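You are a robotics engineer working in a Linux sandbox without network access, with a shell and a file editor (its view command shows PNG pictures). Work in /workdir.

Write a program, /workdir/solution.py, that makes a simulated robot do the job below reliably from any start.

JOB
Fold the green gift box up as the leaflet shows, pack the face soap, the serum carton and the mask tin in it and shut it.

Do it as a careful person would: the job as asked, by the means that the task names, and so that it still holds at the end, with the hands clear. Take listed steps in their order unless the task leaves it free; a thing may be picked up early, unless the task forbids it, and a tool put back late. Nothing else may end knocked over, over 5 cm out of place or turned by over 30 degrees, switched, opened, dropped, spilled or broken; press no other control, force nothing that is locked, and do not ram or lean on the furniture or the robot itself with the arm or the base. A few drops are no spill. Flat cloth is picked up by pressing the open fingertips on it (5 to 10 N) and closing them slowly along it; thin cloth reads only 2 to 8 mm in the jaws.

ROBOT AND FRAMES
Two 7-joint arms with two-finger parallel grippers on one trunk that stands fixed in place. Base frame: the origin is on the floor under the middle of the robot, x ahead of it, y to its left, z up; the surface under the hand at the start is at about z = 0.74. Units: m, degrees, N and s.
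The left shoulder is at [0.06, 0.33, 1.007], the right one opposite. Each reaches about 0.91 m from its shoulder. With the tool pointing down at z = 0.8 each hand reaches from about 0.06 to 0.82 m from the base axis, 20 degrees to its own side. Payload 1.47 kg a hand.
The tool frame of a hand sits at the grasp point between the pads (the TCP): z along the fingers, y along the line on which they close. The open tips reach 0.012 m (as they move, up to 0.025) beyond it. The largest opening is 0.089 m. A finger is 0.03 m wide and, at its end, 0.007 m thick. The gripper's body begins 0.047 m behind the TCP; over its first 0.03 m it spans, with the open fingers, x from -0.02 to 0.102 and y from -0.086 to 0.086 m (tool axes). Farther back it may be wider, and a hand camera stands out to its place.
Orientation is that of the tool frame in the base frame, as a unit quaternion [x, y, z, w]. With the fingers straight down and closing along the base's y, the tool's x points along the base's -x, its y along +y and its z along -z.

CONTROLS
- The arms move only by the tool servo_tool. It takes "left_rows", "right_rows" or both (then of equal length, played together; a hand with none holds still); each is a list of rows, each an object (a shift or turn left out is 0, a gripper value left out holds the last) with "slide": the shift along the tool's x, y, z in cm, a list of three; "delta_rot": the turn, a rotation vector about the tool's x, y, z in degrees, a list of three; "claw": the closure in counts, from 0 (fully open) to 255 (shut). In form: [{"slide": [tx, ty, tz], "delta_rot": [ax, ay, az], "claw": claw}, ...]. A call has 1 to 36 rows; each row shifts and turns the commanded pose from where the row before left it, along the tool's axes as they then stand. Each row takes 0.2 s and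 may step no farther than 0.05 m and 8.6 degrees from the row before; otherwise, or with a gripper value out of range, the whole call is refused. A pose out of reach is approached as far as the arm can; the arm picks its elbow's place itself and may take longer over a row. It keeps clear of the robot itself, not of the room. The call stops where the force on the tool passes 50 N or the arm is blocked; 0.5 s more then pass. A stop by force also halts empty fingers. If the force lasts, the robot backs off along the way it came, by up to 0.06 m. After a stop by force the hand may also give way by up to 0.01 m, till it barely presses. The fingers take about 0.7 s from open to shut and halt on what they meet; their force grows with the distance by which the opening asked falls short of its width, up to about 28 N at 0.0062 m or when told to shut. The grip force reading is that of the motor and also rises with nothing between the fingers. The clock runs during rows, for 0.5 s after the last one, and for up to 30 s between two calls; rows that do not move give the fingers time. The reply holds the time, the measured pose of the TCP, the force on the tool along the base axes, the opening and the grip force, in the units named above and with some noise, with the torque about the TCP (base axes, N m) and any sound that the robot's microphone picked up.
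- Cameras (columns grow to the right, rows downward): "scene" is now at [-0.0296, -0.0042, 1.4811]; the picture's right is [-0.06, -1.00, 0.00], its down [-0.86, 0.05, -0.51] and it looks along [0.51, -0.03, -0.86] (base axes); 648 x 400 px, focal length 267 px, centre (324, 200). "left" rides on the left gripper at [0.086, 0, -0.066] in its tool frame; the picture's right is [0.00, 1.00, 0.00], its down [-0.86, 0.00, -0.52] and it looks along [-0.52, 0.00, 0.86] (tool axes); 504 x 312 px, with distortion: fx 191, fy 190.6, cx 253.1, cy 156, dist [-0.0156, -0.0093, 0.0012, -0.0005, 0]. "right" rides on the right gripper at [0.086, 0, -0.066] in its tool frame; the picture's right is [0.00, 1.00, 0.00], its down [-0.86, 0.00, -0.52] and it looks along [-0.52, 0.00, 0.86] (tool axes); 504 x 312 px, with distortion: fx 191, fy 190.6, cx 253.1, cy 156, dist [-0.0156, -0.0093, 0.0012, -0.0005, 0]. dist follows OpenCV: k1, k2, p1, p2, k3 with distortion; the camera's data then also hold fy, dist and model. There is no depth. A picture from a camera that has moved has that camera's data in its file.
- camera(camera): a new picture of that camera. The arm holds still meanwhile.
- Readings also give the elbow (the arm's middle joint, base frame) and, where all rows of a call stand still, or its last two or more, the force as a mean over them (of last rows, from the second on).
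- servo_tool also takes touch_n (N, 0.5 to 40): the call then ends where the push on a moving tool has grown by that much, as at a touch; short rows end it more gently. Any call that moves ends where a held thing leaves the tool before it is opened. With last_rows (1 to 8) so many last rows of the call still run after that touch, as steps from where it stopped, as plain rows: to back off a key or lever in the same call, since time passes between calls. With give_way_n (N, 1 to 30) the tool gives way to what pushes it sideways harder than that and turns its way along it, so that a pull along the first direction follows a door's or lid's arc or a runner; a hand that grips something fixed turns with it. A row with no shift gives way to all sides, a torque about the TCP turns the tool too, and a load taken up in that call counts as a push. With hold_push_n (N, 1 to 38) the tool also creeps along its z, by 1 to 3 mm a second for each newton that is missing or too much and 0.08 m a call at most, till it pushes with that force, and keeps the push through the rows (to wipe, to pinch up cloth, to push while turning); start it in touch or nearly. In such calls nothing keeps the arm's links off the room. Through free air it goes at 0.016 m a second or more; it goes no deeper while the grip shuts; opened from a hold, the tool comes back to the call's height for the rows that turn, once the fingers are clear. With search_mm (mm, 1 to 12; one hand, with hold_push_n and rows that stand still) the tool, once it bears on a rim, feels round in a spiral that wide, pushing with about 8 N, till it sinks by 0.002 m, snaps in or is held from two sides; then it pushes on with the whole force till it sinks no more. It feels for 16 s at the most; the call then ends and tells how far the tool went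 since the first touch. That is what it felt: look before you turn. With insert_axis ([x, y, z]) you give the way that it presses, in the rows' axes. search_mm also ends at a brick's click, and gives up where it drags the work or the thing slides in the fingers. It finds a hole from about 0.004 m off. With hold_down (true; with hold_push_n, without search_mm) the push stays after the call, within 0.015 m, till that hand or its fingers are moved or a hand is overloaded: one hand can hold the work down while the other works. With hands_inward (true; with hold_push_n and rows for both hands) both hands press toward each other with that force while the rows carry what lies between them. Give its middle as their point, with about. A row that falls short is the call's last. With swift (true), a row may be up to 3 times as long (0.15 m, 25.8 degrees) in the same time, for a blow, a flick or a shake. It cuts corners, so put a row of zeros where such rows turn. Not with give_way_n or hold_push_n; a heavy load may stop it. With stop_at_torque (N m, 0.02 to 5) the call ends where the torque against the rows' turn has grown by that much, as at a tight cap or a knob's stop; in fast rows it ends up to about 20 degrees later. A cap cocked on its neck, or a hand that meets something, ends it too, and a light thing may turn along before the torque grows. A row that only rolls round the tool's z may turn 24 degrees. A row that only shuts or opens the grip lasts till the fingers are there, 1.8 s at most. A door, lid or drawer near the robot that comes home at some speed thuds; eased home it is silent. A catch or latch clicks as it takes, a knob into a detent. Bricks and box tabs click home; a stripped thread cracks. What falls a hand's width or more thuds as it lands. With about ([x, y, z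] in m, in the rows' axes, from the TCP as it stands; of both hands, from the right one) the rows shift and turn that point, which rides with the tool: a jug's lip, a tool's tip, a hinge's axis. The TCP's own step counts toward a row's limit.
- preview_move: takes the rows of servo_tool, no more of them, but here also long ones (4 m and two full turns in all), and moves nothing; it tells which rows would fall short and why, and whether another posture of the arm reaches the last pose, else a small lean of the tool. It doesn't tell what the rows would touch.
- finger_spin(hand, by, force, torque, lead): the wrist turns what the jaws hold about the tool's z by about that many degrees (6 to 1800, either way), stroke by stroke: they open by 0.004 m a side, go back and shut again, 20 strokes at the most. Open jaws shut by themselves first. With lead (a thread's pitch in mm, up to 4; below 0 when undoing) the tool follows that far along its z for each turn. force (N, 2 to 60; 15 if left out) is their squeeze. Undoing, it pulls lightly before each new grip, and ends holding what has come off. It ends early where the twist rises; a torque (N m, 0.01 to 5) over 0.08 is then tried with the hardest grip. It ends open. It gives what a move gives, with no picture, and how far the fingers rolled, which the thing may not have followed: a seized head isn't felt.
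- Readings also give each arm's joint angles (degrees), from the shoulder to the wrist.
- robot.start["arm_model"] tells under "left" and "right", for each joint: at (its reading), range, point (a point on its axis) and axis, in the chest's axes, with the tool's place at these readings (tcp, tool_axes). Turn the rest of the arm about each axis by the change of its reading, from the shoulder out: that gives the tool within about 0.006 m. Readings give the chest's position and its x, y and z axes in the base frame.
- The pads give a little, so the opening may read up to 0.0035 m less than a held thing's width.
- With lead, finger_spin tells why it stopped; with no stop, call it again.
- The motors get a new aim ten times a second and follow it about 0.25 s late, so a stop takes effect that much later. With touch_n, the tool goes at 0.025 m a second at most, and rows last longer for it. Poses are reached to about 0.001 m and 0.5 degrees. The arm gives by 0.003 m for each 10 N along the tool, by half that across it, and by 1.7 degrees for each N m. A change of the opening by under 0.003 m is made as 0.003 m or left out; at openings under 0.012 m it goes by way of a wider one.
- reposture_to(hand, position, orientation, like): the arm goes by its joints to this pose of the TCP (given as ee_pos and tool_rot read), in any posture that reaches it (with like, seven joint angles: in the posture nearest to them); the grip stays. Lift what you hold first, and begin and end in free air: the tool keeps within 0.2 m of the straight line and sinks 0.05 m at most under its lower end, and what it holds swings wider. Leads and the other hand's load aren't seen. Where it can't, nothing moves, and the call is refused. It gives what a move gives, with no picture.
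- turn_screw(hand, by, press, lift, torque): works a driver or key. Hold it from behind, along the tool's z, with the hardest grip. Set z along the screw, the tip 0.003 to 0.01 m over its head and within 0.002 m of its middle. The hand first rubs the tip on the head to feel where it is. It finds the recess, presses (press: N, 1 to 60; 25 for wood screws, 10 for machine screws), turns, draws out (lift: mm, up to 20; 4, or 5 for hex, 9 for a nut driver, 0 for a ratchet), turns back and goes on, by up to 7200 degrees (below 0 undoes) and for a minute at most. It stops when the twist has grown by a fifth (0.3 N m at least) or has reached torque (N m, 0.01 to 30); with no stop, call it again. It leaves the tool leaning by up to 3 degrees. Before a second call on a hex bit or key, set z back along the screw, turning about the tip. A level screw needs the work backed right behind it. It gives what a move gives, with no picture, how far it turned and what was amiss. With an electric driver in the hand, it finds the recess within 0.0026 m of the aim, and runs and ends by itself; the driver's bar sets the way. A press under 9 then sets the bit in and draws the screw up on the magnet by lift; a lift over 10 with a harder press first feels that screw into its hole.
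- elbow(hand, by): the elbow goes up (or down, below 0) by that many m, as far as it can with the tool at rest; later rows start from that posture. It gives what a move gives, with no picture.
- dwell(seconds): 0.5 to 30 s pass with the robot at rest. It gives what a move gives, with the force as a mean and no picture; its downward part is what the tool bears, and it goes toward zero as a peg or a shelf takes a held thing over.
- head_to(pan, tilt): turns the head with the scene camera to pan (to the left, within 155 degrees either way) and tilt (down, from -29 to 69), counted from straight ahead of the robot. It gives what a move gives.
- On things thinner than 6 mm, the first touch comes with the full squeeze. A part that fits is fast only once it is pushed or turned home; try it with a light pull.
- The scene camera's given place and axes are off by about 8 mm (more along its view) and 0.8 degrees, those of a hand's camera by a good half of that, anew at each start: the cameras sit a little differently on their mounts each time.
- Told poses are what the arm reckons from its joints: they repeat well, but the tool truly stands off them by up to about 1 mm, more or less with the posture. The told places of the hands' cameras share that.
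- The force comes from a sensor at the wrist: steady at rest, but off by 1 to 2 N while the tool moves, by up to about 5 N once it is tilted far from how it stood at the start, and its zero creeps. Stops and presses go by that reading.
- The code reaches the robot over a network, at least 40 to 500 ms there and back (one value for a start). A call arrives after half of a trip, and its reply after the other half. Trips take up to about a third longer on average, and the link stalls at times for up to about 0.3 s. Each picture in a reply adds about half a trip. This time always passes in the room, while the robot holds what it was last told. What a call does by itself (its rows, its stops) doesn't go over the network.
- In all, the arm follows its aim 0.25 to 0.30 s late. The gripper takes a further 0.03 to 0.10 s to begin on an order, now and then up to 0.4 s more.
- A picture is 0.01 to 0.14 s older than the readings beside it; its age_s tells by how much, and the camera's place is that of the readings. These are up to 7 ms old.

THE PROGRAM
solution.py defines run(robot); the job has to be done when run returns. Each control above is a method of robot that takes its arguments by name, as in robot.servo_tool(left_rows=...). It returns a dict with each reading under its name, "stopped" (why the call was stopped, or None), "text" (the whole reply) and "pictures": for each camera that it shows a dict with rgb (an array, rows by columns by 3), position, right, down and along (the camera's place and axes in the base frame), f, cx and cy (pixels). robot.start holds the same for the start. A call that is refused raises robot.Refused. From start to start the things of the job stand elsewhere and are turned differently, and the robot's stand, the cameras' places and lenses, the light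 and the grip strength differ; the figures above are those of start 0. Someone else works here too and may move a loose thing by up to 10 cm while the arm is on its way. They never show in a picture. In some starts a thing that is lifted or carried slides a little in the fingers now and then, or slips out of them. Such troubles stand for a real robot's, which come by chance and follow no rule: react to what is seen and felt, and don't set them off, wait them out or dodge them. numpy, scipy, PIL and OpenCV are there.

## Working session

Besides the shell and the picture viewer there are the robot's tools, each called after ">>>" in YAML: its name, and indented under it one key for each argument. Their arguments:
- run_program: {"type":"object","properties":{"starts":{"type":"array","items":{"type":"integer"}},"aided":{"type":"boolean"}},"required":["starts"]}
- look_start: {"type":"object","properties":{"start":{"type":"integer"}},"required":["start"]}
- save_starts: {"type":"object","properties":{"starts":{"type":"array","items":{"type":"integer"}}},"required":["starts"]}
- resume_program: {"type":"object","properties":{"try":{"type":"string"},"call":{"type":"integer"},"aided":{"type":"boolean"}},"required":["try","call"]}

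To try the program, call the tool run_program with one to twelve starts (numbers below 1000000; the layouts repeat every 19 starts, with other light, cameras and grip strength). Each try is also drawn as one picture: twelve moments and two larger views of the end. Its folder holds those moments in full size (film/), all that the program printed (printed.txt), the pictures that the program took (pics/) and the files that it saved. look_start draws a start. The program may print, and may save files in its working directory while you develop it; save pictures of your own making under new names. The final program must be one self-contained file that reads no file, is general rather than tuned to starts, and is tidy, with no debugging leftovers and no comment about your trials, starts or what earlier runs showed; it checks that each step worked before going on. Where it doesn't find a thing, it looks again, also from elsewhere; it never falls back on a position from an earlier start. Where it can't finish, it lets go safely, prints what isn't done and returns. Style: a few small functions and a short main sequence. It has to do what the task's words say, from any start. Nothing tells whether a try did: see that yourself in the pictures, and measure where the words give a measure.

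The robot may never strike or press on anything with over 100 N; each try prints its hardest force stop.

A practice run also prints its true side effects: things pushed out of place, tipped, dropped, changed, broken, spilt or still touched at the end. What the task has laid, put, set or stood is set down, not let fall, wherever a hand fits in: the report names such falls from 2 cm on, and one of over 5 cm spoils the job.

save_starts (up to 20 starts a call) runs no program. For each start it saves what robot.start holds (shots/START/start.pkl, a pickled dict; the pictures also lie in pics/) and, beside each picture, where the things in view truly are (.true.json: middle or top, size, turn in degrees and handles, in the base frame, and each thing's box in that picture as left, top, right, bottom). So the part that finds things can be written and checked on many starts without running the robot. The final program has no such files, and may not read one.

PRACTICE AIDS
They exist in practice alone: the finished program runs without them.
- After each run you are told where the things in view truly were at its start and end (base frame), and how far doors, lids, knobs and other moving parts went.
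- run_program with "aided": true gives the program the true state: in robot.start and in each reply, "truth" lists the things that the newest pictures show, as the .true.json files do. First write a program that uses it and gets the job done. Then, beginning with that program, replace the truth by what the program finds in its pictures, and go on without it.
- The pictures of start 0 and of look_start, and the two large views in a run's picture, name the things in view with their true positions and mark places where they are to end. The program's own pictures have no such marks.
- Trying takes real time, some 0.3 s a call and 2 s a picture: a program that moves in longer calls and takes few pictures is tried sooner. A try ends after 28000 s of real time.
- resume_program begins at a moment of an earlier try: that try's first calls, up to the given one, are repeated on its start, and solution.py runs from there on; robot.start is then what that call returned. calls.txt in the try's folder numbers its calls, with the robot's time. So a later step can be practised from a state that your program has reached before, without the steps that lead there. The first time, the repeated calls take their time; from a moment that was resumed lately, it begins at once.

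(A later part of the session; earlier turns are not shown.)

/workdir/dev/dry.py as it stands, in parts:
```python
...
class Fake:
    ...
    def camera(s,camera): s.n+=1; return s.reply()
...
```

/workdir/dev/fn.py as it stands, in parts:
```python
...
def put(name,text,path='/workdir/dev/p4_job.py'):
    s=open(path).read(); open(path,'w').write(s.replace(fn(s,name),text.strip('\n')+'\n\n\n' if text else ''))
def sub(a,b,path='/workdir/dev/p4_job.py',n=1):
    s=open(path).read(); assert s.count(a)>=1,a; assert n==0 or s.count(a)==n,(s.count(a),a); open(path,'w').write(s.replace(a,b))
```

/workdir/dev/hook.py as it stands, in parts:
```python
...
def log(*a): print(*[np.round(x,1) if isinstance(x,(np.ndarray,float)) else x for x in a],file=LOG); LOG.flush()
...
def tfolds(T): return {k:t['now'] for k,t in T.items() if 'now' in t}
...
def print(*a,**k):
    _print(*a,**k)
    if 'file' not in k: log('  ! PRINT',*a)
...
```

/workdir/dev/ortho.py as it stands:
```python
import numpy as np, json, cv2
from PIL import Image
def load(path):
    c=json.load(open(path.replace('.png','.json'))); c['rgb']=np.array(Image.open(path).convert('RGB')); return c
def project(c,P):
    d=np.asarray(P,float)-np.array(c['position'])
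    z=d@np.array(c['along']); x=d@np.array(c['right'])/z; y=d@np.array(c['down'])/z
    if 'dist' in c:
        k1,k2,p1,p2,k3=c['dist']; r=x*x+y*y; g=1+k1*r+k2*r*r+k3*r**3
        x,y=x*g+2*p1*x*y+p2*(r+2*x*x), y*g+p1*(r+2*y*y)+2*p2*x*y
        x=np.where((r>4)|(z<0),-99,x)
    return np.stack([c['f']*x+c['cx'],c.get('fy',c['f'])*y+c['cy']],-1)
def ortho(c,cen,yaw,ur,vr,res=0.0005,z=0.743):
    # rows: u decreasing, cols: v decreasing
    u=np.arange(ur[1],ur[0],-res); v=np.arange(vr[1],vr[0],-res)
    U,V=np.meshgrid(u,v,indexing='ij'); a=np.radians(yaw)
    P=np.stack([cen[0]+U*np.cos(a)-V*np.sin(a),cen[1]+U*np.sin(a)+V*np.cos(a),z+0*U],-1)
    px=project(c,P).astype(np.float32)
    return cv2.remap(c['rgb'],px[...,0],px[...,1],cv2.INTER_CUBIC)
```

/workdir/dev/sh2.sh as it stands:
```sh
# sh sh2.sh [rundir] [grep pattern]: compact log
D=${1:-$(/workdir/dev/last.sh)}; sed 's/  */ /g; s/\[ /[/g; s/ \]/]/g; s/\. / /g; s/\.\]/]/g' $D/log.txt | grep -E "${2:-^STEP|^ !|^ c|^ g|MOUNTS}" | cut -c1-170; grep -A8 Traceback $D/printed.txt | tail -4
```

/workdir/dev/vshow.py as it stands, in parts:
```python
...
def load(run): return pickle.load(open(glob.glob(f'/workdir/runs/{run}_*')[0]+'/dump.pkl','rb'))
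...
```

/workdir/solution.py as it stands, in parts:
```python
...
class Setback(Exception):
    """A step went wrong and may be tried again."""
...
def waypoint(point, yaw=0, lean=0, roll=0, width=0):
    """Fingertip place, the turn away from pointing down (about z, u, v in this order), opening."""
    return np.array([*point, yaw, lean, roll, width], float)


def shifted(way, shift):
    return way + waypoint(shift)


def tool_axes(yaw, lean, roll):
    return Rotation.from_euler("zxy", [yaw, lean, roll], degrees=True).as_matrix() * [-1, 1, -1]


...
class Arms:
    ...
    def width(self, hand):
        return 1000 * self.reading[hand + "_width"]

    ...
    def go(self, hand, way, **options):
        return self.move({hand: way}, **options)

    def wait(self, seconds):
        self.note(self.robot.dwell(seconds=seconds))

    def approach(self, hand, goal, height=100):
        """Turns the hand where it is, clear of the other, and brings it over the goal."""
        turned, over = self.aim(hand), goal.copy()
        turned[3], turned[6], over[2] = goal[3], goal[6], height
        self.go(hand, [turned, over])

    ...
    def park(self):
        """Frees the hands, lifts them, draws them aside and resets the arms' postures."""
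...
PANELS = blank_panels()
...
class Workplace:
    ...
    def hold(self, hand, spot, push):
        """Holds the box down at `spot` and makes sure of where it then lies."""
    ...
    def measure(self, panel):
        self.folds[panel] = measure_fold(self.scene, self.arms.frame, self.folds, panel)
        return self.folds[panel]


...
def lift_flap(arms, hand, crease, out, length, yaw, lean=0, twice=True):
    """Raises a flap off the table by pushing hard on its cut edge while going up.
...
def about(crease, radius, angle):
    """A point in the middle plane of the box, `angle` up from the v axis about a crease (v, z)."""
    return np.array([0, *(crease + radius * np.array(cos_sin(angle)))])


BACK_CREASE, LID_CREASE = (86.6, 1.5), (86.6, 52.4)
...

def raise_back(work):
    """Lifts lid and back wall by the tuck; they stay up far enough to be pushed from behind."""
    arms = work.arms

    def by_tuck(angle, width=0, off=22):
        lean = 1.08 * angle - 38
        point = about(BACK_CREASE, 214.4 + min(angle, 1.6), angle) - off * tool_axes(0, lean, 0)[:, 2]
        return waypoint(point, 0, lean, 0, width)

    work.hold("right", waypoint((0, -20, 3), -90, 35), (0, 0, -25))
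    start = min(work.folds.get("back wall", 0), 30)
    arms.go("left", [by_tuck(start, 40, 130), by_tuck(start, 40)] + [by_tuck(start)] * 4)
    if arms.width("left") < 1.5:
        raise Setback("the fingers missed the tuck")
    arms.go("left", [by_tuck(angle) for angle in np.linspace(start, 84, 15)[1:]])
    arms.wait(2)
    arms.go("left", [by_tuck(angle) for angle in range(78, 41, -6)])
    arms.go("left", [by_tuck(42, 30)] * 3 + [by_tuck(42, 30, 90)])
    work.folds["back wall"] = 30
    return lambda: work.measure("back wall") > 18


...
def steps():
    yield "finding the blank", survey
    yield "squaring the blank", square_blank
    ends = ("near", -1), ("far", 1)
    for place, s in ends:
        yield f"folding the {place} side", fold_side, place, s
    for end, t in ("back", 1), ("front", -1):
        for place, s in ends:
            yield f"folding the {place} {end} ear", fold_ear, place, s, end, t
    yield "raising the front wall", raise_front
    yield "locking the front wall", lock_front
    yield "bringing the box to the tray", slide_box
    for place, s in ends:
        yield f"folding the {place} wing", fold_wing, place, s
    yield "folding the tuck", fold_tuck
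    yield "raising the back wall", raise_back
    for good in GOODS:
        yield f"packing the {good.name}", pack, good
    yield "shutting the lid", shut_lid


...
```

```bash
cd /workdir/dev; cat p3_sight.py; cat hook.py; cat mk2.sh; cat sum.sh; cat sh3.sh; cat fn.py
```

```text
# ---------------------------------------------------------------- the box as the cameras see it

def blank_panels():
    """Each panel of the flat blank: its parent, a point on its crease, its way out, its outline."""
    def across(*half):
        return [*half, *[(-u, v) for u, v in reversed(half)]]

    panels = {
        "floor": (None, (0, 0), (0, 1), across((96.5, -86.6), (96.5, 86.6))),
        "front wall": ("floor", (0, -86.6), (0, -1), across((96, -137.5), (96, -86.6))),
        "wall top": ("front wall", (0, -137.5), (0, -1), across((92, -145.9), (92, -136))),
        "inner wall": ("wall top", (0, -144.4), (0, -1), across((88, -195), (92, -144.4))),
        "back wall": ("floor", (0, 86.6), (0, 1), across((96, 86.6), (96, 137.6))),
        "lid": ("back wall", (0, 137.6), (0, 1), across((92.1, 137.6), (92.1, 301))),
        "tuck": ("lid", (0, 301), (0, 1), across((87, 301), (77, 346)))}
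    side = [(96.5, -83.2), (147.5, -83.2), (147.5, 83.2), (96.5, 83.2)]
    ear = [(99, 83.2), (146, 83.2), (146, 124), (136, 144), (99, 144)]
    wing = [(92.1, 142), (108, 150), (119.5, 163), (136, 191), (136, 280), (92.1, 296)]
    for place, s in ("near", -1), ("far", 1):
        panels[f"{place} side"] = "floor", (96.5 * s, 0), (s, 0), np.multiply(side, (s, 1))
        panels[f"{place} wing"] = "lid", (92.1 * s, 0), (s, 0), np.multiply(wing, (s, 1))
        for end, t in ("front", -1), ("back", 1):
            panels[f"{place} {end} ear"] = f"{place} side", (0, 83.2 * t), (0, t), np.multiply(ear, (s, t))
    return panels


PANELS = blank_panels()


def panel_faces(folds, eye):
    """Outline of the face that each panel turns to `eye`, with the creases bent by `folds`."""
    poses, faces = {None: (np.eye(3), 1.5 * Z)}, {}
    for name, (parent, crease, out, outline) in PANELS.items():
        axes, origin = poses[parent]
        bend = turn(np.cross([*out, 0], Z), folds.get(name, 0))
        axes, origin = poses[name] = axes @ bend, origin + axes @ (np.eye(3) - bend)[:, :2] @ crease
        corners = outline @ axes[:, :2].T + origin
        faces[name] = corners + 1.5 * axes[:, 2] * np.sign((eye - corners[0]) @ axes[:, 2])
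    return faces


class View:
    """A picture, with the error of its camera's mount: a shift and a turn in the camera's axes."""

    def __init__(self, picture, mount):
        self.picture, self.mount = picture, mount
        self.eye = 1000 * np.array(picture["position"])
        self.rgb = cv2.GaussianBlur(np.asarray(picture["rgb"], np.float32), (0, 0), 0.6)
        red, green, blue = np.moveaxis(self.rgb / (self.rgb.sum(2, keepdims=True) + 10), 2, 0)
        self.greenness = self.rgb[..., 1] - self.rgb[..., 0]
        self.card = np.float32((green - red > 0.05) & (green > blue) & (self.greenness > 10))
        self.wood = np.float32((red - blue > 0.05) & (red > green) & (green > blue))

    def project(self, points):
        lens = self.picture
        axes = np.array([lens["right"], lens["down"], lens["along"]]).T
        seen = ((points - self.eye) @ axes - self.mount[:3]) @ turn(self.mount[3:6], 1)
        x, y = np.moveaxis(np.clip(seen[..., :2] / np.maximum(seen[..., 2:], 1), -1.7, 1.7), -1, 0)
        k1, k2, p1, p2, k3 = lens.get("dist", [0] * 5)
        r = x * x + y * y
        gain = 1 + k1 * r + k2 * r ** 2 + k3 * r ** 3
        x, y = (x * gain + 2 * p1 * x * y + p2 * (r + 2 * x * x),
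                y * gain + 2 * p2 * x * y + p1 * (r + 2 * y * y))
        return np.stack([lens["f"] * x + lens["cx"], lens.get("fy", lens["f"]) * y + lens["cy"]], -1)


def sample(image, pixels):
    return map_coordinates(image, [pixels[..., 1], pixels[..., 0]], order=1)


def table_grid(height, cell):
    """Points over the work area; rows run along the base's x, columns along its y."""
    x, y = np.meshgrid(np.arange(50, 950, cell), np.arange(-600, 800, cell), indexing="ij")
    return np.dstack([x, y, np.full(x.shape, height)])


def rim_points(corners, spacing=6):
    """Points along an outline and the direction of the edge at each."""
    points, directions = [], []
    for a, b in zip(corners, np.roll(corners, -1, 0)):
        length = np.linalg.norm(b - a)
        for along in np.arange(spacing / 2, length - 2, spacing):
            points.append(a + (b - a) * along / length)
            directions.append((b - a) / length)
    return np.array(points), np.array(directions)


def box_area(view, frame, folds):
    """The pixels that the box covers."""
    area = np.zeros(view.card.shape, np.float32)
    for face in panel_faces(folds, frame.from_base(view.eye)).values():
        cv2.fillPoly(area, [np.int32(np.round(16 * view.project(frame.to_base(face))))], 1, shift=4)
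    return area


def box_border(view, frame, folds):
    """Points on the border of the box's silhouette and their outward normals in the picture."""
    points, normals = [], []
    for name, face in panel_faces(folds, frame.from_base(view.eye)).items():
        if name in ("wall top", "inner wall") and 0 < folds.get("front wall", 0) < 80:
            continue   # until the front wall is locked, its upper creases rest at any angle
        rim, directions = rim_points(face)
        pixels = view.project(frame.to_base(rim))
        normal = (view.project(frame.to_base(rim + directions)) - pixels)[:, ::-1] * (1, -1)
        normal *= np.sign(np.sum(normal * (pixels - pixels.mean(0)), 1, keepdims=True))
        points.append(rim)
        normals.append(normal / (np.linalg.norm(normal, axis=1, keepdims=True) + 1e-9))
    area, points, normals = box_area(view, frame, folds), np.vstack(points), np.vstack(normals)
    pixels = view.project(frame.to_base(points))
    outer = np.all([sample(area, pixels + gap * normals) < 0.1 for gap in (2, 3.5)], 0)
    return points[outer], normals[outer]


def find_border(view, frame, folds, span):
    """Border points of the model with the pixels, within `span`, where card meets table."""
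    points, normals = box_border(view, frame, folds)
    pixels = view.project(frame.to_base(points))
    offsets = np.arange(-span, span + 0.01, 0.125)[:, None, None]
    drop = (sample(view.greenness, pixels + (offsets - 0.8) * normals)
            - sample(view.greenness, pixels + (offsets + 0.8) * normals))
    drop *= (sample(view.card, pixels + (offsets - 2) * normals) > 0.7)
    drop *= (sample(view.wood, pixels + (offsets + 2.5) * normals) > 0.7)
    weight = np.maximum(drop - 0.6 * drop.max(0), 0)[..., None]
    found = drop.max(0) > 12
    edge = pixels + normals * (weight * offsets).sum(0) / (weight.sum(0) + 1e-9)
    return points[found], normals[found], edge[found]


def fit_box(views, frame, folds, spans, mounts=()):
    """Fits the box's place, and the given camera mounts, to the views.

    Returns the frame and how many border points agree with it.
    """
    def unpack(x):
        for mount, values in zip(mounts, x[3:].reshape(-1, 7)):
            mount[:] = values
        return Frame(*x[:2], frame.origin[2], x[2])

    def misses(x):
        box = unpack(x)
        return np.concatenate([np.sum((view.project(box.to_base(points)) - edge) * normals, 1) + view.mount[6]
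                               for view, (points, normals, edge) in zip(views, borders)])

    x = np.concatenate([frame.origin[:2], [frame.yaw], *mounts])
    trust = np.concatenate([[0.01] * 3, *[[0.1] * 3 + [1] * 4] * len(mounts)])
    for span in spans:
        borders = [find_border(view, unpack(x), folds, span) for view in views]
        prior = np.concatenate([x[:3], np.zeros(len(x) - 3)])
        x = least_squares(lambda x: np.append(misses(x), trust * (x - prior)), x,
                          loss="cauchy", f_scale=max(0.4, span / 5), diff_step=1e-5).x
    return unpack(x), np.sum(np.abs(misses(x)) < 0.8)


def measure_fold(view, frame, folds, name):
    """The angle of a crease that suits the picture best; the expected one where it makes no odds."""
    def agreement(angle):
        area = box_area(view, frame, {**folds, name: angle})
        return np.sum(area * (view.card - view.wood)) - 0.25 * abs(angle - folds[name])

    return max(range(0, 101, 2), key=agreement)


def left_behind(view, frame, before, after, margin):
    """Above zero if a third of the place that a fold should have cleared still shows card."""
    cleared = box_area(view, frame, before) > cv2.dilate(box_area(view, frame, after), np.ones((margin, margin)))
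    return np.sum((2 * view.card - view.wood)[cleared]) - 2


def search_box(view, frame, folds, cell=4):
    """Where on the table the box's silhouette, as seen at `frame`, matches the picture best."""
    grid = table_grid(frame.origin[2], cell)
    seen = sample(view.card - view.wood, view.project(grid))
    area = box_area(view, frame, folds)
    x, y = np.meshgrid(np.arange(-320, 321, cell), np.arange(-320, 421, cell), indexing="ij")
    best = []
    for yaw in np.arange(-50, 51, 2.5):
        points = frame.to_base(np.dstack([x, y, 0 * x]) @ turn(Z, yaw))
        shape = sample(area, view.project(points))
        shape = 2 * shape - cv2.dilate(shape, np.ones((9, 9)))
        score = cv2.filter2D(seen, -1, shape, anchor=(320 // cell, 320 // cell), borderType=cv2.BORDER_CONSTANT)
        best.append((score.max(), *grid.reshape(-1, 3)[score.argmax()], yaw))
    return Frame(*max(best)[1:])


def free_place(view, frame, folds, room, wish, cell=5):
    """The place nearest to `wish` at which the rectangle `room` (u, u, v, v) is bare table."""
    grid = table_grid(frame.origin[2], cell)
    box = cv2.dilate(box_area(view, frame, folds), np.ones((7, 7)))
    taken = np.float32(sample(np.maximum(view.wood, box), view.project(grid)) < 0.5)
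    near, far, right, left = np.array(room) // cell
    blocked = cv2.boxFilter(taken, -1, (left - right, far - near), anchor=(-right, -near), normalize=False)
    cost = blocked + 0.5 * np.abs(grid[..., :2] - wish).sum(2)
    return Frame(*grid.reshape(-1, 3)[cost.argmin()], 0)


def find_good(view, frame, good, cell=2):
    """The middle of a good in the box frame and the turn of its long side from v, or None."""
    u, v = np.meshgrid(np.arange(-220, 260, cell), np.arange(-460, 200, cell), indexing="ij")
    pixels = view.project(frame.to_base(np.dstack([u, v, np.full(u.shape, good.level)])))
    rgb = np.dstack([sample(view.rgb[..., i], pixels) for i in range(3)]) + 1
    bright = rgb[..., 1] > np.median(rgb[..., 1][sample(view.wood, pixels) > 0.5])
    rgb = np.log(rgb / np.median(rgb[bright & (rgb.min(2) > 0.8 * rgb.max(2))], 0))
    hue = rgb[..., ::2] - rgb[..., 1:2]
    mask = np.uint8((np.linalg.norm(hue - good.hue, axis=2) < good.hue_spread) & (rgb[..., 1] > -0.9))
    mask = cv2.morphologyEx(mask, cv2.MORPH_OPEN, np.ones((3, 3)))
    mask = cv2.morphologyEx(mask, cv2.MORPH_CLOSE, np.ones((5, 5)))
    mask = cv2.morphologyEx(binary_fill_holes(mask).astype(np.uint8), cv2.MORPH_OPEN, np.ones((7, 7)))
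    _, labels, stats, _ = cv2.connectedComponentsWithStats(mask)
    areas = stats[1:, cv2.CC_STAT_AREA] * cell ** 2
    if not len(areas) or areas.max() < good.area:
        return None
    points = np.dstack([u, v])[labels == 1 + areas.argmax()]
    long_side = np.linalg.eigh(np.cov(points.T))[1][:, 1]
    yaw = (np.degrees(np.arctan2(long_side[1], long_side[0])) % 180 - 90) * (good.length > good.width)
    return points.mean(0), yaw

# ------------------------------------------------ DEV HOOK
import pickle, time, json, sys
WATCH=globals().get('WATCH',('wall',))
DRY=globals().get('DRY',False)
np.set_printoptions(suppress=True,linewidth=200)
LOG=open('log.txt','w'); G={'n':0,'T':{},'step':''}; DUMP=[]
def log(*a): print(*[np.round(x,1) if isinstance(x,(np.ndarray,float)) else x for x in a],file=LOG); LOG.flush()
KEYS=('time','left_','right_','chest','head','left joints','right joints','stops so far')
SHORT={'left side':'near side','right side':'far side','left back ear':'near back ear','right back ear':'far back ear','left front ear':'near front ear','right front ear':'far front ear','left lid wing':'near wing','right lid wing':'far wing','lid flap':'tuck'}
def tnote(r):
    T={}
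    for t in r.get('truth',[]) or []:
        n=t['name'].replace('green gift box ',''); T[SHORT.get(n,n)]=t
    G['T'].update(T); return T
def tframe(T):
    g=T.get('green gift box')
    if not g: return None
    ax=[np.array(T[n]['axis'])*s for n,s in (('back wall',1),('front wall',-1),('lid',1)) if n in T and 'axis' in T[n]]
    yaw=np.degrees(np.arctan2(*np.mean(ax,0)[1::-1])) if ax else g['yaw']
    return Frame(*np.array(g['centre'][:2])*1000,740,np.clip(yaw,g['yaw']-.5,g['yaw']+.5))
def tfolds(T): return {k:t['now'] for k,t in T.items() if 'now' in t}
class Spy:
    def __init__(s,r): s.r=r; s.start=r.start; s.Refused=r.Refused; tnote(r.start)
    def __getattr__(s,k):
        def f(**kw):
            r=getattr(s.r,k)(**kw); G['n']+=1; T=tnote(r)
            if k=='camera':
                G['now']=T
                if kw['camera']!='scene' and sys._getframe(2).f_code.co_name not in ('survey','locate','<listcomp>'): log('  v',G['n'],(lambda t:t and np.array([*t.origin[:2],t.yaw]))(tframe(T)),{k:round(v) for k,v in tfolds(T).items() if any(w in k for w in WATCH)})
                if not DRY: DUMP.append(dict(n=G['n'],step=G['step'],cam=kw['camera'],pic={a:(cv2.imencode('.png',b)[1] if a=='rgb' else b) for a,b in r['pictures'][kw['camera']].items()},T=T,folds=dict(G['work'].folds),frame=(*G['work'].arms.frame.origin,G['work'].arms.frame.yaw),mount=G['work'].mounts[kw['camera']].copy(),
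                    hands={h:(r.get(h+'_ee_pos'),r.get(h+'_tool_rot'),r.get(h+'_width')) for h in SIDE}))
            extra=' | '.join(l for l in r['text'].split('\n') if l and not l.startswith(KEYS))
            if extra and k not in ('camera',) and extra!='taken' and 'held thing left' not in extra and 'as was asked' not in extra or 'heard' in extra: log('  !',G['n'],extra[:150])
            G['last']=(k,kw)
            return r
        return f
_note=Arms.note
def note(s,r,*a):
    _note(s,r,*a); k,kw=G['last']
    for h in SIDE:
        F=s.force(h); e=(s.measured(h)[0]-s.command[h][0])@s.frame.axes
        if h+'_rows' in kw or kw.get('hand')==h: log('   m',G['n'],h[0].upper(),s.where(h)[:3],'e',e,'F',F,'w',s.width(h),'q',*[int(a) for a in r[h+'_joint angles']])
        if np.linalg.norm(F)<2 and np.linalg.norm(e)>6: log('  ! off',G['n'],h,e)
Arms.note=note
_locate=Workplace.locate
def locate(s):
    if DRY:
        s.robot.camera(camera='scene'); return 0
    known=s.arms.frame
    try: moved=_locate(s)
    except Setback:
        if not TRUTH: raise
        log('  ! locate failed'); moved=0
    t=tframe(G['now']); f=s.arms.frame
    F=tfolds(G['now']); ch={k:round(v) for k,v in F.items() if abs(v-G.setdefault('F',{}).get(k,0))>1.5}; G['F'].update({k:F[k] for k in ch})
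    if t:
        log('  c',G['n'],'true',np.array([*t.origin[:2],t.yaw]),'err',np.array([*(f.origin-t.origin)[:2],f.yaw-t.yaw]),ch or '')
        if TRUTH: s.arms.frame=t; moved=np.linalg.norm(t.origin-known.origin)+2*abs(t.yaw-known.yaw)
    else: log('  c',G['n'],np.array([*f.origin,f.yaw]),ch or '')
    return moved
Workplace.locate=locate
_fg=find_good
def find_good(v,fr,good,*a):
    r=_fg(v,fr,good,*a); t=G['now'].get(good.name); tf=tframe(G['now'])
    tr=None if t is None else np.array([*fr.from_base(np.array(t['centre'])*1000),(t['yaw']-fr.yaw)%180-90,t.get('tilt',0)])
    log('  g',G['n'],good.name[:5],None if r is None else np.array([*r[0],r[1]]),'true',tr); return r
_lb=left_behind
def left_behind(v,fr,b,a,m):
    r=_lb(v,fr,b,a,m); G['lb']=G.get('lb',[])+[int(r)]
    if m==3: log('  k',G['n'],G.pop('lb'))
    return r
_mf=measure_fold
def measure_fold(v,fr,f,name):
    r=_mf(v,fr,f,name); log('  k',G['n'],name,r,'true',tfolds(G['T']).get(name)); return r
_attempt=attempt
def attempt(work,name,*a,**k):
    G['step']=name; log('STEP',name,G['n']); _attempt(work,name,*a,**k)
_print=print
def print(*a,**k):
    _print(*a,**k)
    if 'file' not in k: log('  ! PRINT',*a)
_init=Workplace.__init__
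def init(s,r): _init(s,r); G['work']=s
Workplace.__init__=init
_steps=steps
def NOMINAL(st):
    n=st[0].replace('folding the ','')
    if n in PANELS: return {n:95 if 'wing' in n else 53 if n=='tuck' else 89}
    return {'raising the front wall':{'front wall':46,'wall top':40,'inner wall':20},'locking the front wall':{'front wall':90,'wall top':90,'inner wall':90},'raising the back wall':{'back wall':25}}.get(n,{})
_view=Workplace.view
if DRY: Workplace.view=lambda s,c:None
def steps():
    w=G['work']; on=not FROM
    if FROM:
        w.robot.camera(camera='scene'); w.arms.frame=tframe(G['T']); [w.folds.update(NOMINAL(st)) for st in __import__('itertools').takewhile(lambda st:not st[0].startswith(FROM),_steps())]; w.folds.update(tfolds(G['T'])); w.arms.clicks=2*(w.folds.get('inner wall',0)>90)
        if MOUNTS: w.mounts.update({k:np.array((v+[0])[:7],float) for k,v in MOUNTS.items()})
        w.locate()
    for st in _steps():
        on=on or st[0].startswith(FROM)
        if TO and st[0].startswith(TO): return
        if on: yield st
        if on and st[1] is survey: log('MOUNTS',json.dumps({k:np.round(v,2).tolist() for k,v in w.mounts.items()}),'z',w.arms.frame.origin[2])
_run=run
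def run(robot):
    try: _run(Spy(robot))
    finally:
        if not DRY: pickle.dump(DUMP,open('dump.pkl','wb'))
# sh mk2.sh "TRUTH=1;FROM='';TO=''"
cd /workdir/dev; cat p1_base.py p2_arms.py p3_sight.py p4_job.py > main.py; (cat main.py; echo "TRUTH=1;FROM=TO='';MOUNTS=None"; echo "$1"; cat hook.py) > ../solution.py
# sh sum.sh run... : one-screen summary of each run
for r in "$@"; do python3 - $r <<'PY'
import re,sys,glob,numpy as np
for D in sorted(glob.glob(f'/workdir/runs/{sys.argv[1]}*')):
    st='';S={};order=[];F={};odd=[];n=0
    for l in open(D+'/log.txt'):
        if l.startswith('STEP'):
            st=''.join(w[0] for w in l.split()[1:-1] if w!='the'); order.append(st); S[st]=dict(e=0,F=0,n=int(l.split()[-1]),ch={})
        elif not st: continue
        elif l.startswith('  c') and 'err' in l:
            e=[float(x) for x in re.search(r'err \[([^]]*)\]',l)[1].split()]; S[st]['e']=max(S[st]['e'],np.hypot(*e[:2])); last=l
        elif l.startswith('   m'):
            f=[float(x) for x in re.search(r'F \[([^]]*)\]',l)[1].split()]; S[st]['F']=max(S[st]['F'],np.linalg.norm(f))
        elif l.startswith('  !') and 'force on the tool changed' not in l and 'fingers' not in l[:20]: odd.append(st+' '+' '.join(l.split()[1:])[:125])
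        if '{' in l and l.startswith('  c'):
            for k,v in eval(l[l.index('{'):]).items(): F.setdefault(''.join(w[0] for w in k.split())+('g' if 'wing' in k else ''),[]).append(v)
    print(D[14:],' '.join(f"{k}@{S[k]['n']}"+(f":e{S[k]['e']:.0f}" if S[k]['e']>3.5 else '')+(f":F{S[k]['F']:.0f}" if S[k]['F']>42 else '') for k in order))
    print('  ',' '.join(k+'='+','.join(map(str,v)) for k,v in F.items())); [print('   !',o) for o in odd[:8]]
    t=open(D+'/printed.txt').read()
    if 'Traceback' in t: print(t[-400:])
PY
done
sh /workdir/dev/sh2.sh "$2" "${1:-^STEP|^ !|^ m |^ v|^ c|^ g}" | grep -v ' taken$' | sed "s/ q .*//; s/'//g; s/ wall//g; s/back: -*0,* *//; s/ w 0.0//"
import re
def fn(src,name):
    i=src.index('def '+name+'('); m=re.search(r'\n\n\n',src[i:]); return src[i:i+m.end()]
def put(name,text,path='/workdir/dev/p4_job.py'):
    s=open(path).read(); open(path,'w').write(s.replace(fn(s,name),text.strip('\n')+'\n\n\n' if text else ''))
def sub(a,b,path='/workdir/dev/p4_job.py',n=1):
    s=open(path).read(); assert s.count(a)>=1,a; assert n==0 or s.count(a)==n,(s.count(a),a); open(path,'w').write(s.replace(a,b))
```

```bash
cd /workdir; ls runs | tail -20; tail -60 solution.py; ls pics start0 start0/pics; ls dev/*leaf* tmp | head -60
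```

```text
056_start14
056_start2
057_start10
057_start14
057_start17
058_start10
058_start15
058_start2
059_start14
060_start0
061_start20
061_start22
061_start24
061_start25
062_start23
062_start26
062_start27
062_start28
062_start31
063_start27
    log('  g',G['n'],good.name[:5],None if r is None else np.array([*r[0],r[1]]),'true',tr); return r
_lb=left_behind
def left_behind(v,fr,b,a,m):
    r=_lb(v,fr,b,a,m); G['lb']=G.get('lb',[])+[int(r)]
    if m==3: log('  k',G['n'],G.pop('lb'))
    return r
_mf=measure_fold
def measure_fold(v,fr,f,name):
    r=_mf(v,fr,f,name); log('  k',G['n'],name,r,'true',tfolds(G['T']).get(name)); return r
_attempt=attempt
def attempt(work,name,*a,**k):
    G['step']=name; log('STEP',name,G['n']); _attempt(work,name,*a,**k)
_print=print
def print(*a,**k):
    _print(*a,**k)
    if 'file' not in k: log('  ! PRINT',*a)
_init=Workplace.__init__
def init(s,r): _init(s,r); G['work']=s
Workplace.__init__=init
_steps=steps
def NOMINAL(st):
    n=st[0].replace('folding the ','')
    if n in PANELS: return {n:95 if 'wing' in n else 53 if n=='tuck' else 89}
    return {'raising the front wall':{'front wall':46,'wall top':40,'inner wall':20},'locking the front wall':{'front wall':90,'wall top':90,'inner wall':90},'raising the back wall':{'back wall':25}}.get(n,{})
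_view=Workplace.view
if DRY: Workplace.view=lambda s,c:None
def steps():
    w=G['work']; on=not FROM
    if FROM:
        w.robot.camera(camera='scene'); w.arms.frame=tframe(G['T']); [w.folds.update(NOMINAL(st)) for st in __import__('itertools').takewhile(lambda st:not st[0].startswith(FROM),_steps())]; w.folds.update(tfolds(G['T'])); w.arms.clicks=2*(w.folds.get('inner wall',0)>90)
        if MOUNTS: w.mounts.update({k:np.array((v+[0])[:7],float) for k,v in MOUNTS.items()})
        w.locate()
    for st in _steps():
        on=on or st[0].startswith(FROM)
        if TO and st[0].startswith(TO): return
        if on: yield st
        if on and st[1] is survey: log('MOUNTS',json.dumps({k:np.round(v,2).tolist() for k,v in w.mounts.items()}),'z',w.arms.frame.origin[2])
_run=run
def run(robot):
    try: _run(Spy(robot))
    finally:
        if not DRY: pickle.dump(DUMP,open('dump.pkl','wb'))
def T(work,tag):
    work.robot.camera(camera='scene'); t=G['now']; log('  t',tag,{k:v for k,v in tfolds(t).items() if k in('back wall','lid','tuck')},[t[k]['centre'] for k in ('green gift box','wall top') if k in t])
def exp(work):
    arms=work.arms
    def top(a,r=150): return waypoint(about(BACK_CREASE,r,a)+about((0,0),4,a+90),0,-25)
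    work.hold("right", waypoint((0, -20, 3), -90, 35), (0, 0, -15))
    arms.approach('left',top(40),170); arms.go('left',[top(a) for a in (40,30,20,10,5,1,0)],step=10)
    T(work,'flat'); arms.wait(3)
    arms.go('left',[top(a) for a in (10,20,30,45)],step=10); arms.wait(1); T(work,'free')
    arms.go('left',[top(a) for a in (40,30,20,10,5,1,0,-1)],step=10); arms.wait(20)
    arms.go('left',[top(a) for a in (10,20,30,45)],step=10); arms.wait(1); T(work,'free after 20 s')
    arms.go('left',[top(a) for a in (40,30,20,10,5,1,0,-2)],step=10)
    arms.go('right',[shifted(arms.where('right'),120*Z)],step=10); arms.wait(1); T(work,'lid held')
    arms.go('left',[top(a) for a in (10,20,30,45)],step=10); arms.wait(1); T(work,'both free')
    return lambda:True
_s2=steps
def steps():
    next(_s2()); yield 'exp',exp
pics:

start0:
pics

start0/pics:
000_left.json
000_left.png
000_right.json
000_right.png
000_scene.json
000_scene.png
dev/leaf.json
dev/leaf.py

tmp:
a.png
b.png
log.txt
m.png
m0.png
m1.png
```

```bash
cd /workdir; cat dev/leaf.py | head -40; ls runs/062_start27 runs/062_start27/film; sh dev/sh3.sh '' runs/063_start27 | cut -c1-170 | head -60
```

```text
import json,numpy as np,sys
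from ortho import *
# leaflet pose: truth where listed; otherwise from its foot line in the scene picture (ortho view saved for reading off)
L={}
ims=[]
for i in range(19):
    for c in ('scene','left','right'):
        for t in json.load(open(f'../shots/{i}/pics/000_{c}.true.json'))['things']:
            if t['name']=='gift box leaflet': L[i]=[*t['centre'][:2],t['yaw']]
    BP=np.load('boxposes.npy')[i]
    im=ortho(load(f'../shots/{i}/pics/000_scene.png'),BP[:2],np.degrees(BP[2]),(-.3,.4),(-.4,.42),0.0025,0.741).copy()
    for u in (-.2,.2,.25,.3): cv2.line(im,(0,int((.4-u)/.0025)),(400,int((.4-u)/.0025)),(255,0,0),1)
    cv2.putText(im,str(i),(5,20),0,.7,(255,255,0),2); ims.append(im)
ims.append(ims[0]*0)
Image.fromarray(np.vstack([np.hstack(ims[k*5:k*5+5]) for k in range(4)])).save('../tmp/a.png')
json.dump(L,open('leaf.json','w')); print(L)
runs/062_start27:
calls.txt
dump.pkl
film
film.png
log.txt
pics
printed.txt
solution.py

runs/062_start27/film:
00_0s.png
01_85s.png
02_179s.png
03_357s.png
04_448s.png
05_575s.png
06_694s.png
07_730s.png
08_758s.png
09_787s.png
10_823s.png
11_878s.png
 c 2 true [404 25 1.1] err [0.4 -4.2 -2.2] {tuck: 54, far front ear: 90, top: 87, front: 89, inner: 93, far wing: 98, near front ear: 90, fa
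STEP exp 2
 m 3 R [-1.5 -21 100.4] e [-1.5 -0.9 0.4] F [-0.5 -0.1 0.3]
 c 4 true [404 25 1.1] err [-0 -5.6 -2.3] {near side: 90, near back ear: 89, far back ear: 89, back: 32}
 m 5 R [-0.7 -20.7 100.6] e [-0.6 -0.6 0.6] F [-0.6 0.1 0.3]
 m 6 R [-1.7 -20.5 17.2] e [-1.5 -0.4 0.3] F [-0.6 0.2 0.5]
 m 7 R [-0.9 -22 11.1] e [-0.8 -0 3.7] F [-2.9 -1.5 8.4]
 m 8 R [-0.9 -22.1 11] e [0.6 1.9 6.8] F [-1.5 1.3 13.5]
 c 9 true [404 25 1.1] err [0.1 -6.1 -2.3] 
 m 10 L [-1 197.9 170.2] e [-0.9 -1 0.2] F [-0.7 -0.2 -0.4]
 m 11 L [-0.4 236.1 6.1] e [-0.4 -0.4 0.6] F [-1.2 -0.2 0]
 m 14 L [-0.5 190.1 111.2] e [-0.4 0.3 0.8] F [-1.4 -0.6 -0.2]
 m 17 L [-0.2 236 4.8] e [-0.2 -0.6 1.9] F [-1.6 -0.4 2.3]
 m 19 L [-0 189.2 110.7] e [-0 -0.6 0.3] F [-1.2 -0.7 -0.3]
 m 22 L [-0 236.7 3.7] e [-0 0.1 3.4] F [-3.7 0.4 7.7]
 m 23 R [-1.9 -22.4 131.8] e [-1 -0.6 0.9] F [-0.7 0.2 0.5]
 m 26 L [-0.3 190.2 111.2] e [-0.2 0.4 0.8] F [-1 -0.5 -0.3]
 m 29 L [-13.6 471.4 219.6] e [0.5 0.7 -0.5] F [-1 -0.3 -0.1]
 m 29 R [130.9 -246.8 210.4] e [-0.2 -0.6 0.4] F [-0.3 0.2 0.5]
 m 30 L [-13.7 471.4 219.6] e [0.5 0.5 -0.4] F [-0.8 -0.4 -0.1]
 m 31 R [130.9 -246.9 210.3] e [-0.2 -0.7 0.3] F [-0.4 0.1 0.5]
 c 32 true [405 25 1.1] err [-0.5 -2.2 0.4] {tuck: 52, near wing: 95}
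```

View /workdir/start0/pics/000_scene.png

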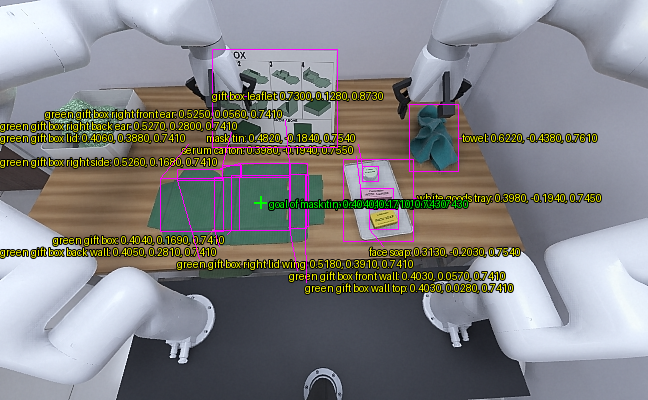

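```bash
cd /workdir/dev
python3 - <<'E'
from fn import *
put('raise_back','''
def swing_lid(work, bend, entry, rest):
    """Takes the tuck, swings lid and back wall upright by it and lets go at the angle `rest`.

    The jaws slide on to the tuck at the slope `entry` and hold it bent by `bend`.
    """
    arms = work.arms

    def by_tuck(angle, width=0, back=0):
        lean = 1.08 * angle + bend - 90
        point = about(BACK_CREASE, 214.4 + min(angle, 1.6), angle) - 22 * tool_axes(0, lean, 0)[:, 2]
        return waypoint(point + about((0, 0), back, angle + entry), 0, lean, 0, width)

    work.hold("right", waypoint((0, -20, 3), -90, 35), (0, 0, -25))
    start, opening = min(work.folds.get("back wall", 0), 30), 1.2 * bend - 22
    arms.approach("left", by_tuck(start, opening, 70), 150)
    arms.go("left", [shifted(by_tuck(start, opening, 70), 10 * Z)])
    arms.go("left", [by_tuck(start, opening, 70), by_tuck(start, opening)] + [by_tuck(start)] * 4, step=6)
    TT(work,'pinched')
    arms.go("left", [by_tuck(angle) for angle in np.linspace(start, 84, 15)[1:]])
    if arms.width("left") < 1.5:
        raise Setback("the tuck is not in the jaws")
    TT(work,'top')
    arms.wait(2)
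    arms.go("left", [by_tuck(angle) for angle in range(78, rest - 1, -6)])
    TT(work,'low')
    arms.go("left", [by_tuck(rest, opening)] * 3 + [by_tuck(rest, opening, 70)], step=15)
    work.folds["back wall"] = 0.7 * rest


def fold_back(work):
    """Folds the back wall upright and lays it down again: the lid's flaps need the table under them."""
    work.hold("right", waypoint((-25, 205, 3), 0, 35), (0, 8, -33))
    finger = lift_flap(work.arms, "left", (0, 301), (0, 1), 45, 90, twice=False)   # a gap for a finger
    work.arms.go("left", [finger(60, 35)], step=10)
    work.arms.park()
    swing_lid(work, 40, 0, 0)
    work.folds["tuck"] = 20
    return lambda: work.measure("back wall") < 18


def raise_back(work):
    """Raises the back wall again; it stays up far enough to be pushed from behind."""
    swing_lid(work, 52, 52, 42)
    return lambda: work.measure("back wall") > 18
''')
sub('''    yield "bringing the box to the tray", slide_box
''','''    yield "bringing the box to the tray", slide_box
    yield "folding the back wall", fold_back
''')
s=open('hook.py').read()
if 'def TT' not in s:
    s+='''def TT(work,tag):
    work.robot.camera(camera='scene'); t=G['now']; log('  k',G['n'],tag,{k:v for k,v in tfolds(t).items() if k in('back wall','lid','tuck')},[t[k]['centre'] for k in ('green gift box',) if k in t])
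'''
    s=s.replace("if n in PANELS: return","if n=='back wall': return {'tuck':20}\n    if n in PANELS: return")
    open('hook.py','w').write(s)
E
sh mk2.sh "TRUTH=0;FROM='folding the back wall';TO='packing';MOUNTS=$(cat m27.txt)"; python3 -m py_compile ../solution.py; sed -n '220,230p' ../runs/062_start27/calls.txt | cut -c1-120
```

```text
220 491.0 s servo_tool
221 493.8 s servo_tool
222 495.9 s servo_tool
223 501.1 s servo_tool
224 502.2 s reposture_to
225 503.2 s reposture_to
226 503.5 s camera
227 510.8 s servo_tool
228 511.1 s camera
229 513.1 s servo_tool
230 514.9 s servo_tool
```

>>> resume_program:
  try: "062_start27"
  call: 226
  aided: true

```text
start 27: the program ran to its end; ended at 866 s after 160 calls; force stops 1, the hardest at 64 N; side effects: none; picture: runs/064_start27/film.png
truly, at the start (base frame, m): green gift box middle [0.403, 0.211, 0.741], turned 8.0 degrees; face soap middle [0.299, -0.158, 0.754], turned -90.0 degrees; green gift box inside top [0.403, 0.213, 0.743], turned 8.0 degrees; serum carton middle [0.384, -0.167, 0.755], turned -101.0 degrees; mask tin middle [0.468, -0.176, 0.754], turned -96.0 degrees; green gift box front wall middle [0.419, 0.1, 0.741], turned to -0.0 degrees (shut 90.0, open 0.0); green gift box wall top middle [0.423, 0.071, 0.741], turned to -0.0 degrees (shut 90.0, open 0.0); green gift box right side middle [0.525, 0.228, 0.741], turned to 0.0 degrees (shut 90.0, open 0.0); green gift box right front ear middle [0.54, 0.116, 0.741], turned to -0.0 degrees (shut 90.0, open 0.0); green gift box inner wall middle [0.427, 0.043, 0.741], turned to -0.0 degrees (shut 90.0, open 0.0); green gift box left side middle [0.282, 0.194, 0.741], turned to 0.0 degrees (shut 90.0, open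 0.0); green gift box back wall middle [0.388, 0.322, 0.741], turned to -0.0 degrees (shut 90.0, open 0.0); green gift box left front ear middle [0.298, 0.083, 0.741], turned to -0.0 degrees (shut 90.0, open 0.0); green gift box right back ear middle [0.509, 0.338, 0.741], turned to 0.0 degrees (shut 90.0, open 0.0); gift box leaflet middle [0.708, 0.211, 0.873], turned -89.0 degrees; green gift box left back ear middle [0.267, 0.305, 0.741], turned to 0.0 degrees (shut 90.0, open 0.0)
truly, at the end (base frame, m): green gift box middle [0.401, 0.026, 0.741], turned 0.0 degrees; face soap middle [0.299, -0.158, 0.754], turned -90.0 degrees; green gift box inside top [0.401, 0.028, 0.743], turned 0.0 degrees; serum carton middle [0.384, -0.167, 0.755], turned -101.0 degrees; mask tin middle [0.468, -0.176, 0.754], turned -96.0 degrees; green gift box lid flap middle [0.4, 0.297, 0.874], turned to 52.0 degrees (shut 90.0, open 0.0); towel middle [0.622, -0.388, 0.761], its own corners [[0.533, -0.356, 0.743], [0.656, -0.431, 0.743], [0.766, -0.408, 0.743], [0.54, -0.32, 0.743]], 26% lying open; green gift box wall top middle [0.402, -0.058, 0.793], turned to 86.6 degrees (shut 90.0, open 0.0); white goods tray middle [0.384, -0.167, 0.745], turned -96.0 degrees; green gift box front wall middle [0.402, -0.061, 0.767], turned to 89.4 degrees (shut 90.0, open 0.0); green gift box inner wall middle [0.402, -0.054, 0.768], turned to 92.6 degrees (shut 90.0, open 0.0); green gift box lid middle [0.401, 0.226, 0.811], turned to -0.3 degrees (shut 90.0, open 0.0); green gift box right lid wing middle [0.49, 0.218, 0.829], turned to 96.8 degrees (shut 90.0, open 0.0); green gift box left lid wing middle [0.311, 0.218, 0.829], turned to 95.7 degrees (shut 90.0, open 0.0); green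 gift box right side middle [0.498, 0.026, 0.767], turned to 89.8 degrees (shut 90.0, open 0.0); green gift box left side middle [0.305, 0.025, 0.767], turned to 89.8 degrees (shut 90.0, open 0.0)
truly, parts that move: green gift box front wall turns from 90 (shut) to 0 (open) degrees: -0 at the start, -0 to 90.4 on the way, 89.4 at the end; green gift box wall top turns from 90 (shut) to 0 (open) degrees: -0 at the start, -0 to 95.5 on the way, 86.6 at the end; green gift box right side turns from 90 (shut) to 0 (open) degrees: 0 at the start, 0 to 159.3 on the way, 89.8 at the end; green gift box right front ear turns from 90 (shut) to 0 (open) degrees: -0 at the start, -73.1 to 160.2 on the way, 89.6 at the end; green gift box inner wall turns from 90 (shut) to 0 (open) degrees: -0 at the start, -0 to 100.4 on the way, 92.6 at the end; green gift box left side turns from 90 (shut) to 0 (open) degrees: 0 at the start, 0 to 159.4 on the way, 89.8 at the end; green gift box back wall turns from 90 (shut) to 0 (open) degrees: -0 at the start, -1.3 to 79.1 on the way, 31.7 at the end; green gift box left front ear turns from 90 (shut) to 0 (open) degrees: -0 at the start, -67.4 to 157.2 on the way, 89.6 at the end
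raising the back wall: the tuck is not in the jaws
```

```bash
cd /workdir; sh dev/sh3.sh '^STEP|^ !|^ m .* L|^ k|^ c' runs/064_start27 | cut -c1-170 | awk '/STEP folding the near wing/{s=1} /STEP raising/{s=0} !s' | head -70;  sh dev/sum.sh 064
```

```text
 c 2 true [401 25 0] err [0.3 -2.3 -0.1] {far front ear: 90, top: 87, front: 90, inner: 92, far side: 90, near front ear: 90}
STEP folding the back 2
 c 4 true [401 25 0] err [0.8 -2.4 -0.1] {near back ear: 89, far back ear: 88, near side: 90}
 c 11 true [402 25 0] err [-0.3 -2.4 -0.1] 
 m 12 L [-0.8 369.8 101.3] e [-0.7 -0.5 1.3] F [-0.1 0.2 0.3]
 m 13 L [-1.3 369.3 7.3] e [-1.3 -1 1.2] F [-0 0.4 0.3]
 m 14 L [-1.3 369.2 2.2] e [-1.3 -1.1 1.1] F [-0.1 0.5 0.4]
 m 15 L [-1.3 368.6 0.9] e [-1.3 -1.7 1.3] F [-0.2 -0.3 1.2]
 m 16 L [-1.2 368.6 0.7] e [-1.1 -1.6 2.7] F [-4 -1.4 8.8]
 m 17 L [-0.5 360 1.8] e [-0.4 10.6 1.9] F [0.4 21.9 1.4]
 m 18 L [-0.2 349.9 28.9] e [-0.1 3.8 2.5] F [0.9 10 3.7]
 m 19 L [-1 373.1 38.1] e [-0.9 -1.8 2] F [0.3 0.1 0.4]
 m 20 L [-2.1 467.1 220.3] e [0.4 -0.1 0.2] F [-1 0.1 0.2]
 m 21 L [-2 467.4 220.2] e [0.4 -0.1 0.2] F [-0.8 -0.1 -0.1]
 c 24 true [401 23 -0.5] err [-0.4 -1.2 0.1] 
 c 29 true [401 23 0] err [-0.2 -0.7 -0.4] 
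 m 30 L [0.4 387.4 150.7] e [0.4 -0.5 0.8] F [-2.7 -0.5 -1] w 26.0
 m 31 L [0.4 387.8 25.9] e [0.5 -0 0.2] F [-2.2 -0.9 -1.3] w 26.0
 m 32 L [-0.7 314.4 15.6] e [-0.6 -3.3 -0.2] F [-1.4 -4.5 -0.5] w 3.2
 k 33 pinched {tuck: 37.7, lid: 1.3} [[0.401, 0.024, 0.741]]
 m 34 L [-0.2 94.9 231.4] e [0.2 0.3 -1.4] F [2.6 0.1 -6.5] w 3.2
 k 35 top {tuck: 41.4, lid: 8.9, back: 77.5} [[0.401, 0.025, 0.743]]
 m 37 L [1.2 317.1 18.6] e [0.9 -0.7 2.8] F [-2.7 -4.9 -0.7] w 2.8
 k 38 low {tuck: 37.8, lid: -1.2} [[0.401, 0.025, 0.741]]
 m 39 L [0.1 388.2 15.8] e [0.1 0.4 0.1] F [-2.1 -1 -1.1] w 26.0
 m 40 L [-3.9 467.6 219.3] e [-0.1 -0.2 -0.7] F [-0.6 -0.1 -0.4] w 26.0
 m 41 L [-4.1 467.6 220.2] e [-0.2 -0.2 0.2] F [-0.9 -0.2 -0.1] w 26.0
 c 43 true [401 25 -0.6] err [0 -2.4 -0.8] {tuck: 20, lid: -3}
 k 43 back 0 true 5.2
STEP raising the back 123
 c 125 true [403 25 0] err [-0.3 -3.4 -1.9] 
 c 130 true [403 25 0] err [0 1.1 -2] 
 m 131 L [-0.5 357.6 150.9] e [-0.6 -0 0.9] F [-2.1 -0.8 -0.6] w 40.0
 m 132 L [-0.1 357 84.3] e [-0.1 -0.6 0.3] F [-1.9 -0.8 -0.8] w 40.0
 m 133 L [-0.3 315.4 19] e [-0.3 0.9 0.2] F [-2.2 0.2 -0.7]
 k 134 pinched {tuck: 75.2, lid: -2.0, back: 1.7} [[0.403, 0.025, 0.741]]
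 m 135 L [-0.6 92.4 230.7] e [-0.6 0.8 1.1] F [1.2 0.8 0.4]
 ! PRINT raising the back: the tuck is not in the jaws
 m 136 L [-19.1 464.1 220.1] e [0.1 0.7 0] F [-0.7 -0.5 0.1]
 m 137 L [-19 464 220.3] e [0.2 0.5 0.3] F [-0.8 -0.5 -0.1]
 c 140 true [403 25 0] err [0.1 -1.9 -0.6] {back: 4, lid: -2}
 c 146 true [403 25 0] err [0.5 -1 -0.6] 
 m 147 L [0.4 356.8 150.5] e [0.3 -0.8 0.5] F [-2.2 -0.9 -0.8] w 40.0
 m 148 L [0.2 357.1 83.9] e [0.1 -0.5 -0.1] F [-2 -0.6 -0.5] w 40.0
 m 149 L [-0.3 312.6 19.6] e [-0.4 -1.8 0.7] F [-0.7 -4.9 -0.5] w 3.2
 k 150 pinched {tuck: 50.6, lid: -2.5, back: 3.2} [[0.403, 0.025, 0.741]]
 m 151 L [0.8 92.3 229.9] e [1.1 0.7 0.3] F [3.2 1.2 -6.5] w 3.2
 k 152 top {tuck: 54.8, lid: 6.7, back: 79.0} [[0.402, 0.027, 0.743]]
 m 154 L [-0.6 241.2 168.2] e [-0.8 -3 0.4] F [1.3 -7.7 -6.9] w 3.2
 k 155 low {tuck: 52.3, lid: 0.9, back: 42.7} [[0.402, 0.026, 0.742]]
 m 156 L [-0.6 239.8 238.6] e [-0.6 0.3 0.9] F [-0.1 0.2 0.3] w 40.0
 m 157 L [-8.8 466.3 220.6] e [-0.1 0.4 0.6] F [-1.3 -0.5 -0.1] w 40.0
 m 158 L [-8.9 466.1 220] e [-0.2 0.3 -0.1] F [-1.4 -0.4 -0.1] w 40.0
 c 160 true [401 26 0] err [0.4 -3.1 -0.4] {tuck: 52, lid: 0}
 k 160 back 30 true 31.7
064_start27 fbw@2 fnw@43:e4 ffw@71:e4 ft@97:e4 rbw@123
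   nbe=89 fbe=88 ns=90 t=20,56,52 l=-3,0,-2,0 bw=5,8,4 nwg=96 fwg=97
   ! rbw PRINT raising the back wall: the tuck is not in the jaws
```

```bash
cd /workdir; python3 - <<'E'
import pickle
D=pickle.load(open('runs/064_start27/dump.pkl','rb'))
for d in D:
    T=d['T']; print(d['n'],d['step'][8:],d['cam'],{k:T[k].get('now') for k in ('back wall','lid','tuck') if k in T})
E
grep -n ' t ' runs/063_start27/log.txt | cut -c1-200
```

```text
1  scene {'lid': 0.1, 'tuck': 0.0}
2  scene {'lid': 0.1, 'tuck': 0.0}
4 the back wall scene {'back wall': -0.2, 'lid': 0.1, 'tuck': 0.0}
11 the back wall scene {'back wall': -0.1, 'lid': 0.1, 'tuck': 0.1}
24 the back wall scene {'back wall': -0.0}
29 the back wall scene {'back wall': 0.0}
33 the back wall scene {'lid': 1.3, 'tuck': 37.7}
35 the back wall scene {'back wall': 77.5, 'lid': 8.9, 'tuck': 41.4}
38 the back wall scene {'lid': -1.2, 'tuck': 37.8}
43 the back wall scene {'lid': -3.2, 'tuck': 19.5}
45 the near wing scene {'back wall': 5.3, 'lid': -3.2, 'tuck': 19.5}
52 the near wing scene {'back wall': 5.3, 'lid': -0.0, 'tuck': 19.5}
67 the near wing right {'back wall': 5.3, 'lid': -0.0, 'tuck': 19.5}
71 the near wing scene {'lid': -0.9, 'tuck': 19.5}
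73 the far wing scene {'back wall': 6.8, 'lid': -0.9, 'tuck': 19.5}
80 the far wing scene {'back wall': 6.4, 'lid': 0.1, 'tuck': 19.5}
93 the far wing left {'back wall': 6.4, 'lid': 0.1, 'tuck': 19.5}
97 the far wing scene {'lid': -0.8, 'tuck': 19.5}
99 the tuck scene {'back wall': 7.8, 'lid': -0.8, 'tuck': 19.5}
106 the tuck scene {'back wall': 7.1, 'lid': 0.1, 'tuck': 19.5}
119 the tuck left {'back wall': 7.1, 'lid': 0.1, 'tuck': 56.5}
123 the tuck scene {'lid': -0.8, 'tuck': 56.5}
125 the back wall scene {'back wall': 8.4, 'lid': -0.8, 'tuck': 56.5}
130 the back wall scene {'back wall': 8.4, 'lid': -0.8, 'tuck': 56.5}
134 the back wall scene {'back wall': 1.7, 'lid': -2.0, 'tuck': 75.2}
140 the back wall scene {'back wall': 4.2, 'lid': -2.2, 'tuck': 56.4}
146 the back wall scene {'back wall': 4.2, 'lid': -2.2, 'tuck': 56.3}
150 the back wall scene {'back wall': 3.2, 'lid': -2.5, 'tuck': 50.6}
152 the back wall scene {'back wall': 79.0, 'lid': 6.7, 'tuck': 54.8}
155 the back wall scene {'back wall': 42.7, 'lid': 0.9, 'tuck': 52.3}
160 the back wall scene {'lid': -0.3, 'tuck': 52.0}
12:  t flat {'lid': -2.9, 'tuck': 52.3} [[0.404, 0.025, 0.741], [0.406, -0.058, 0.793]]
14:  t free {'lid': -2.9} [[0.404, 0.025, 0.741], [0.406, -0.058, 0.793]]
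17:  t free after 20 s {'lid': -1.4} [[0.405, 0.025, 0.741], [0.406, -0.059, 0.793]]
20:  t lid held {'lid': -0.0, 'tuck': 52.3, 'back wall': 0.0} [[0.405, 0.025, 0.742], [0.406, -0.059, 0.793]]
22:  t both free {'lid': -0.4, 'back wall': 0.3} [[0.405, 0.025, 0.741], [0.406, -0.059, 0.793]]
```

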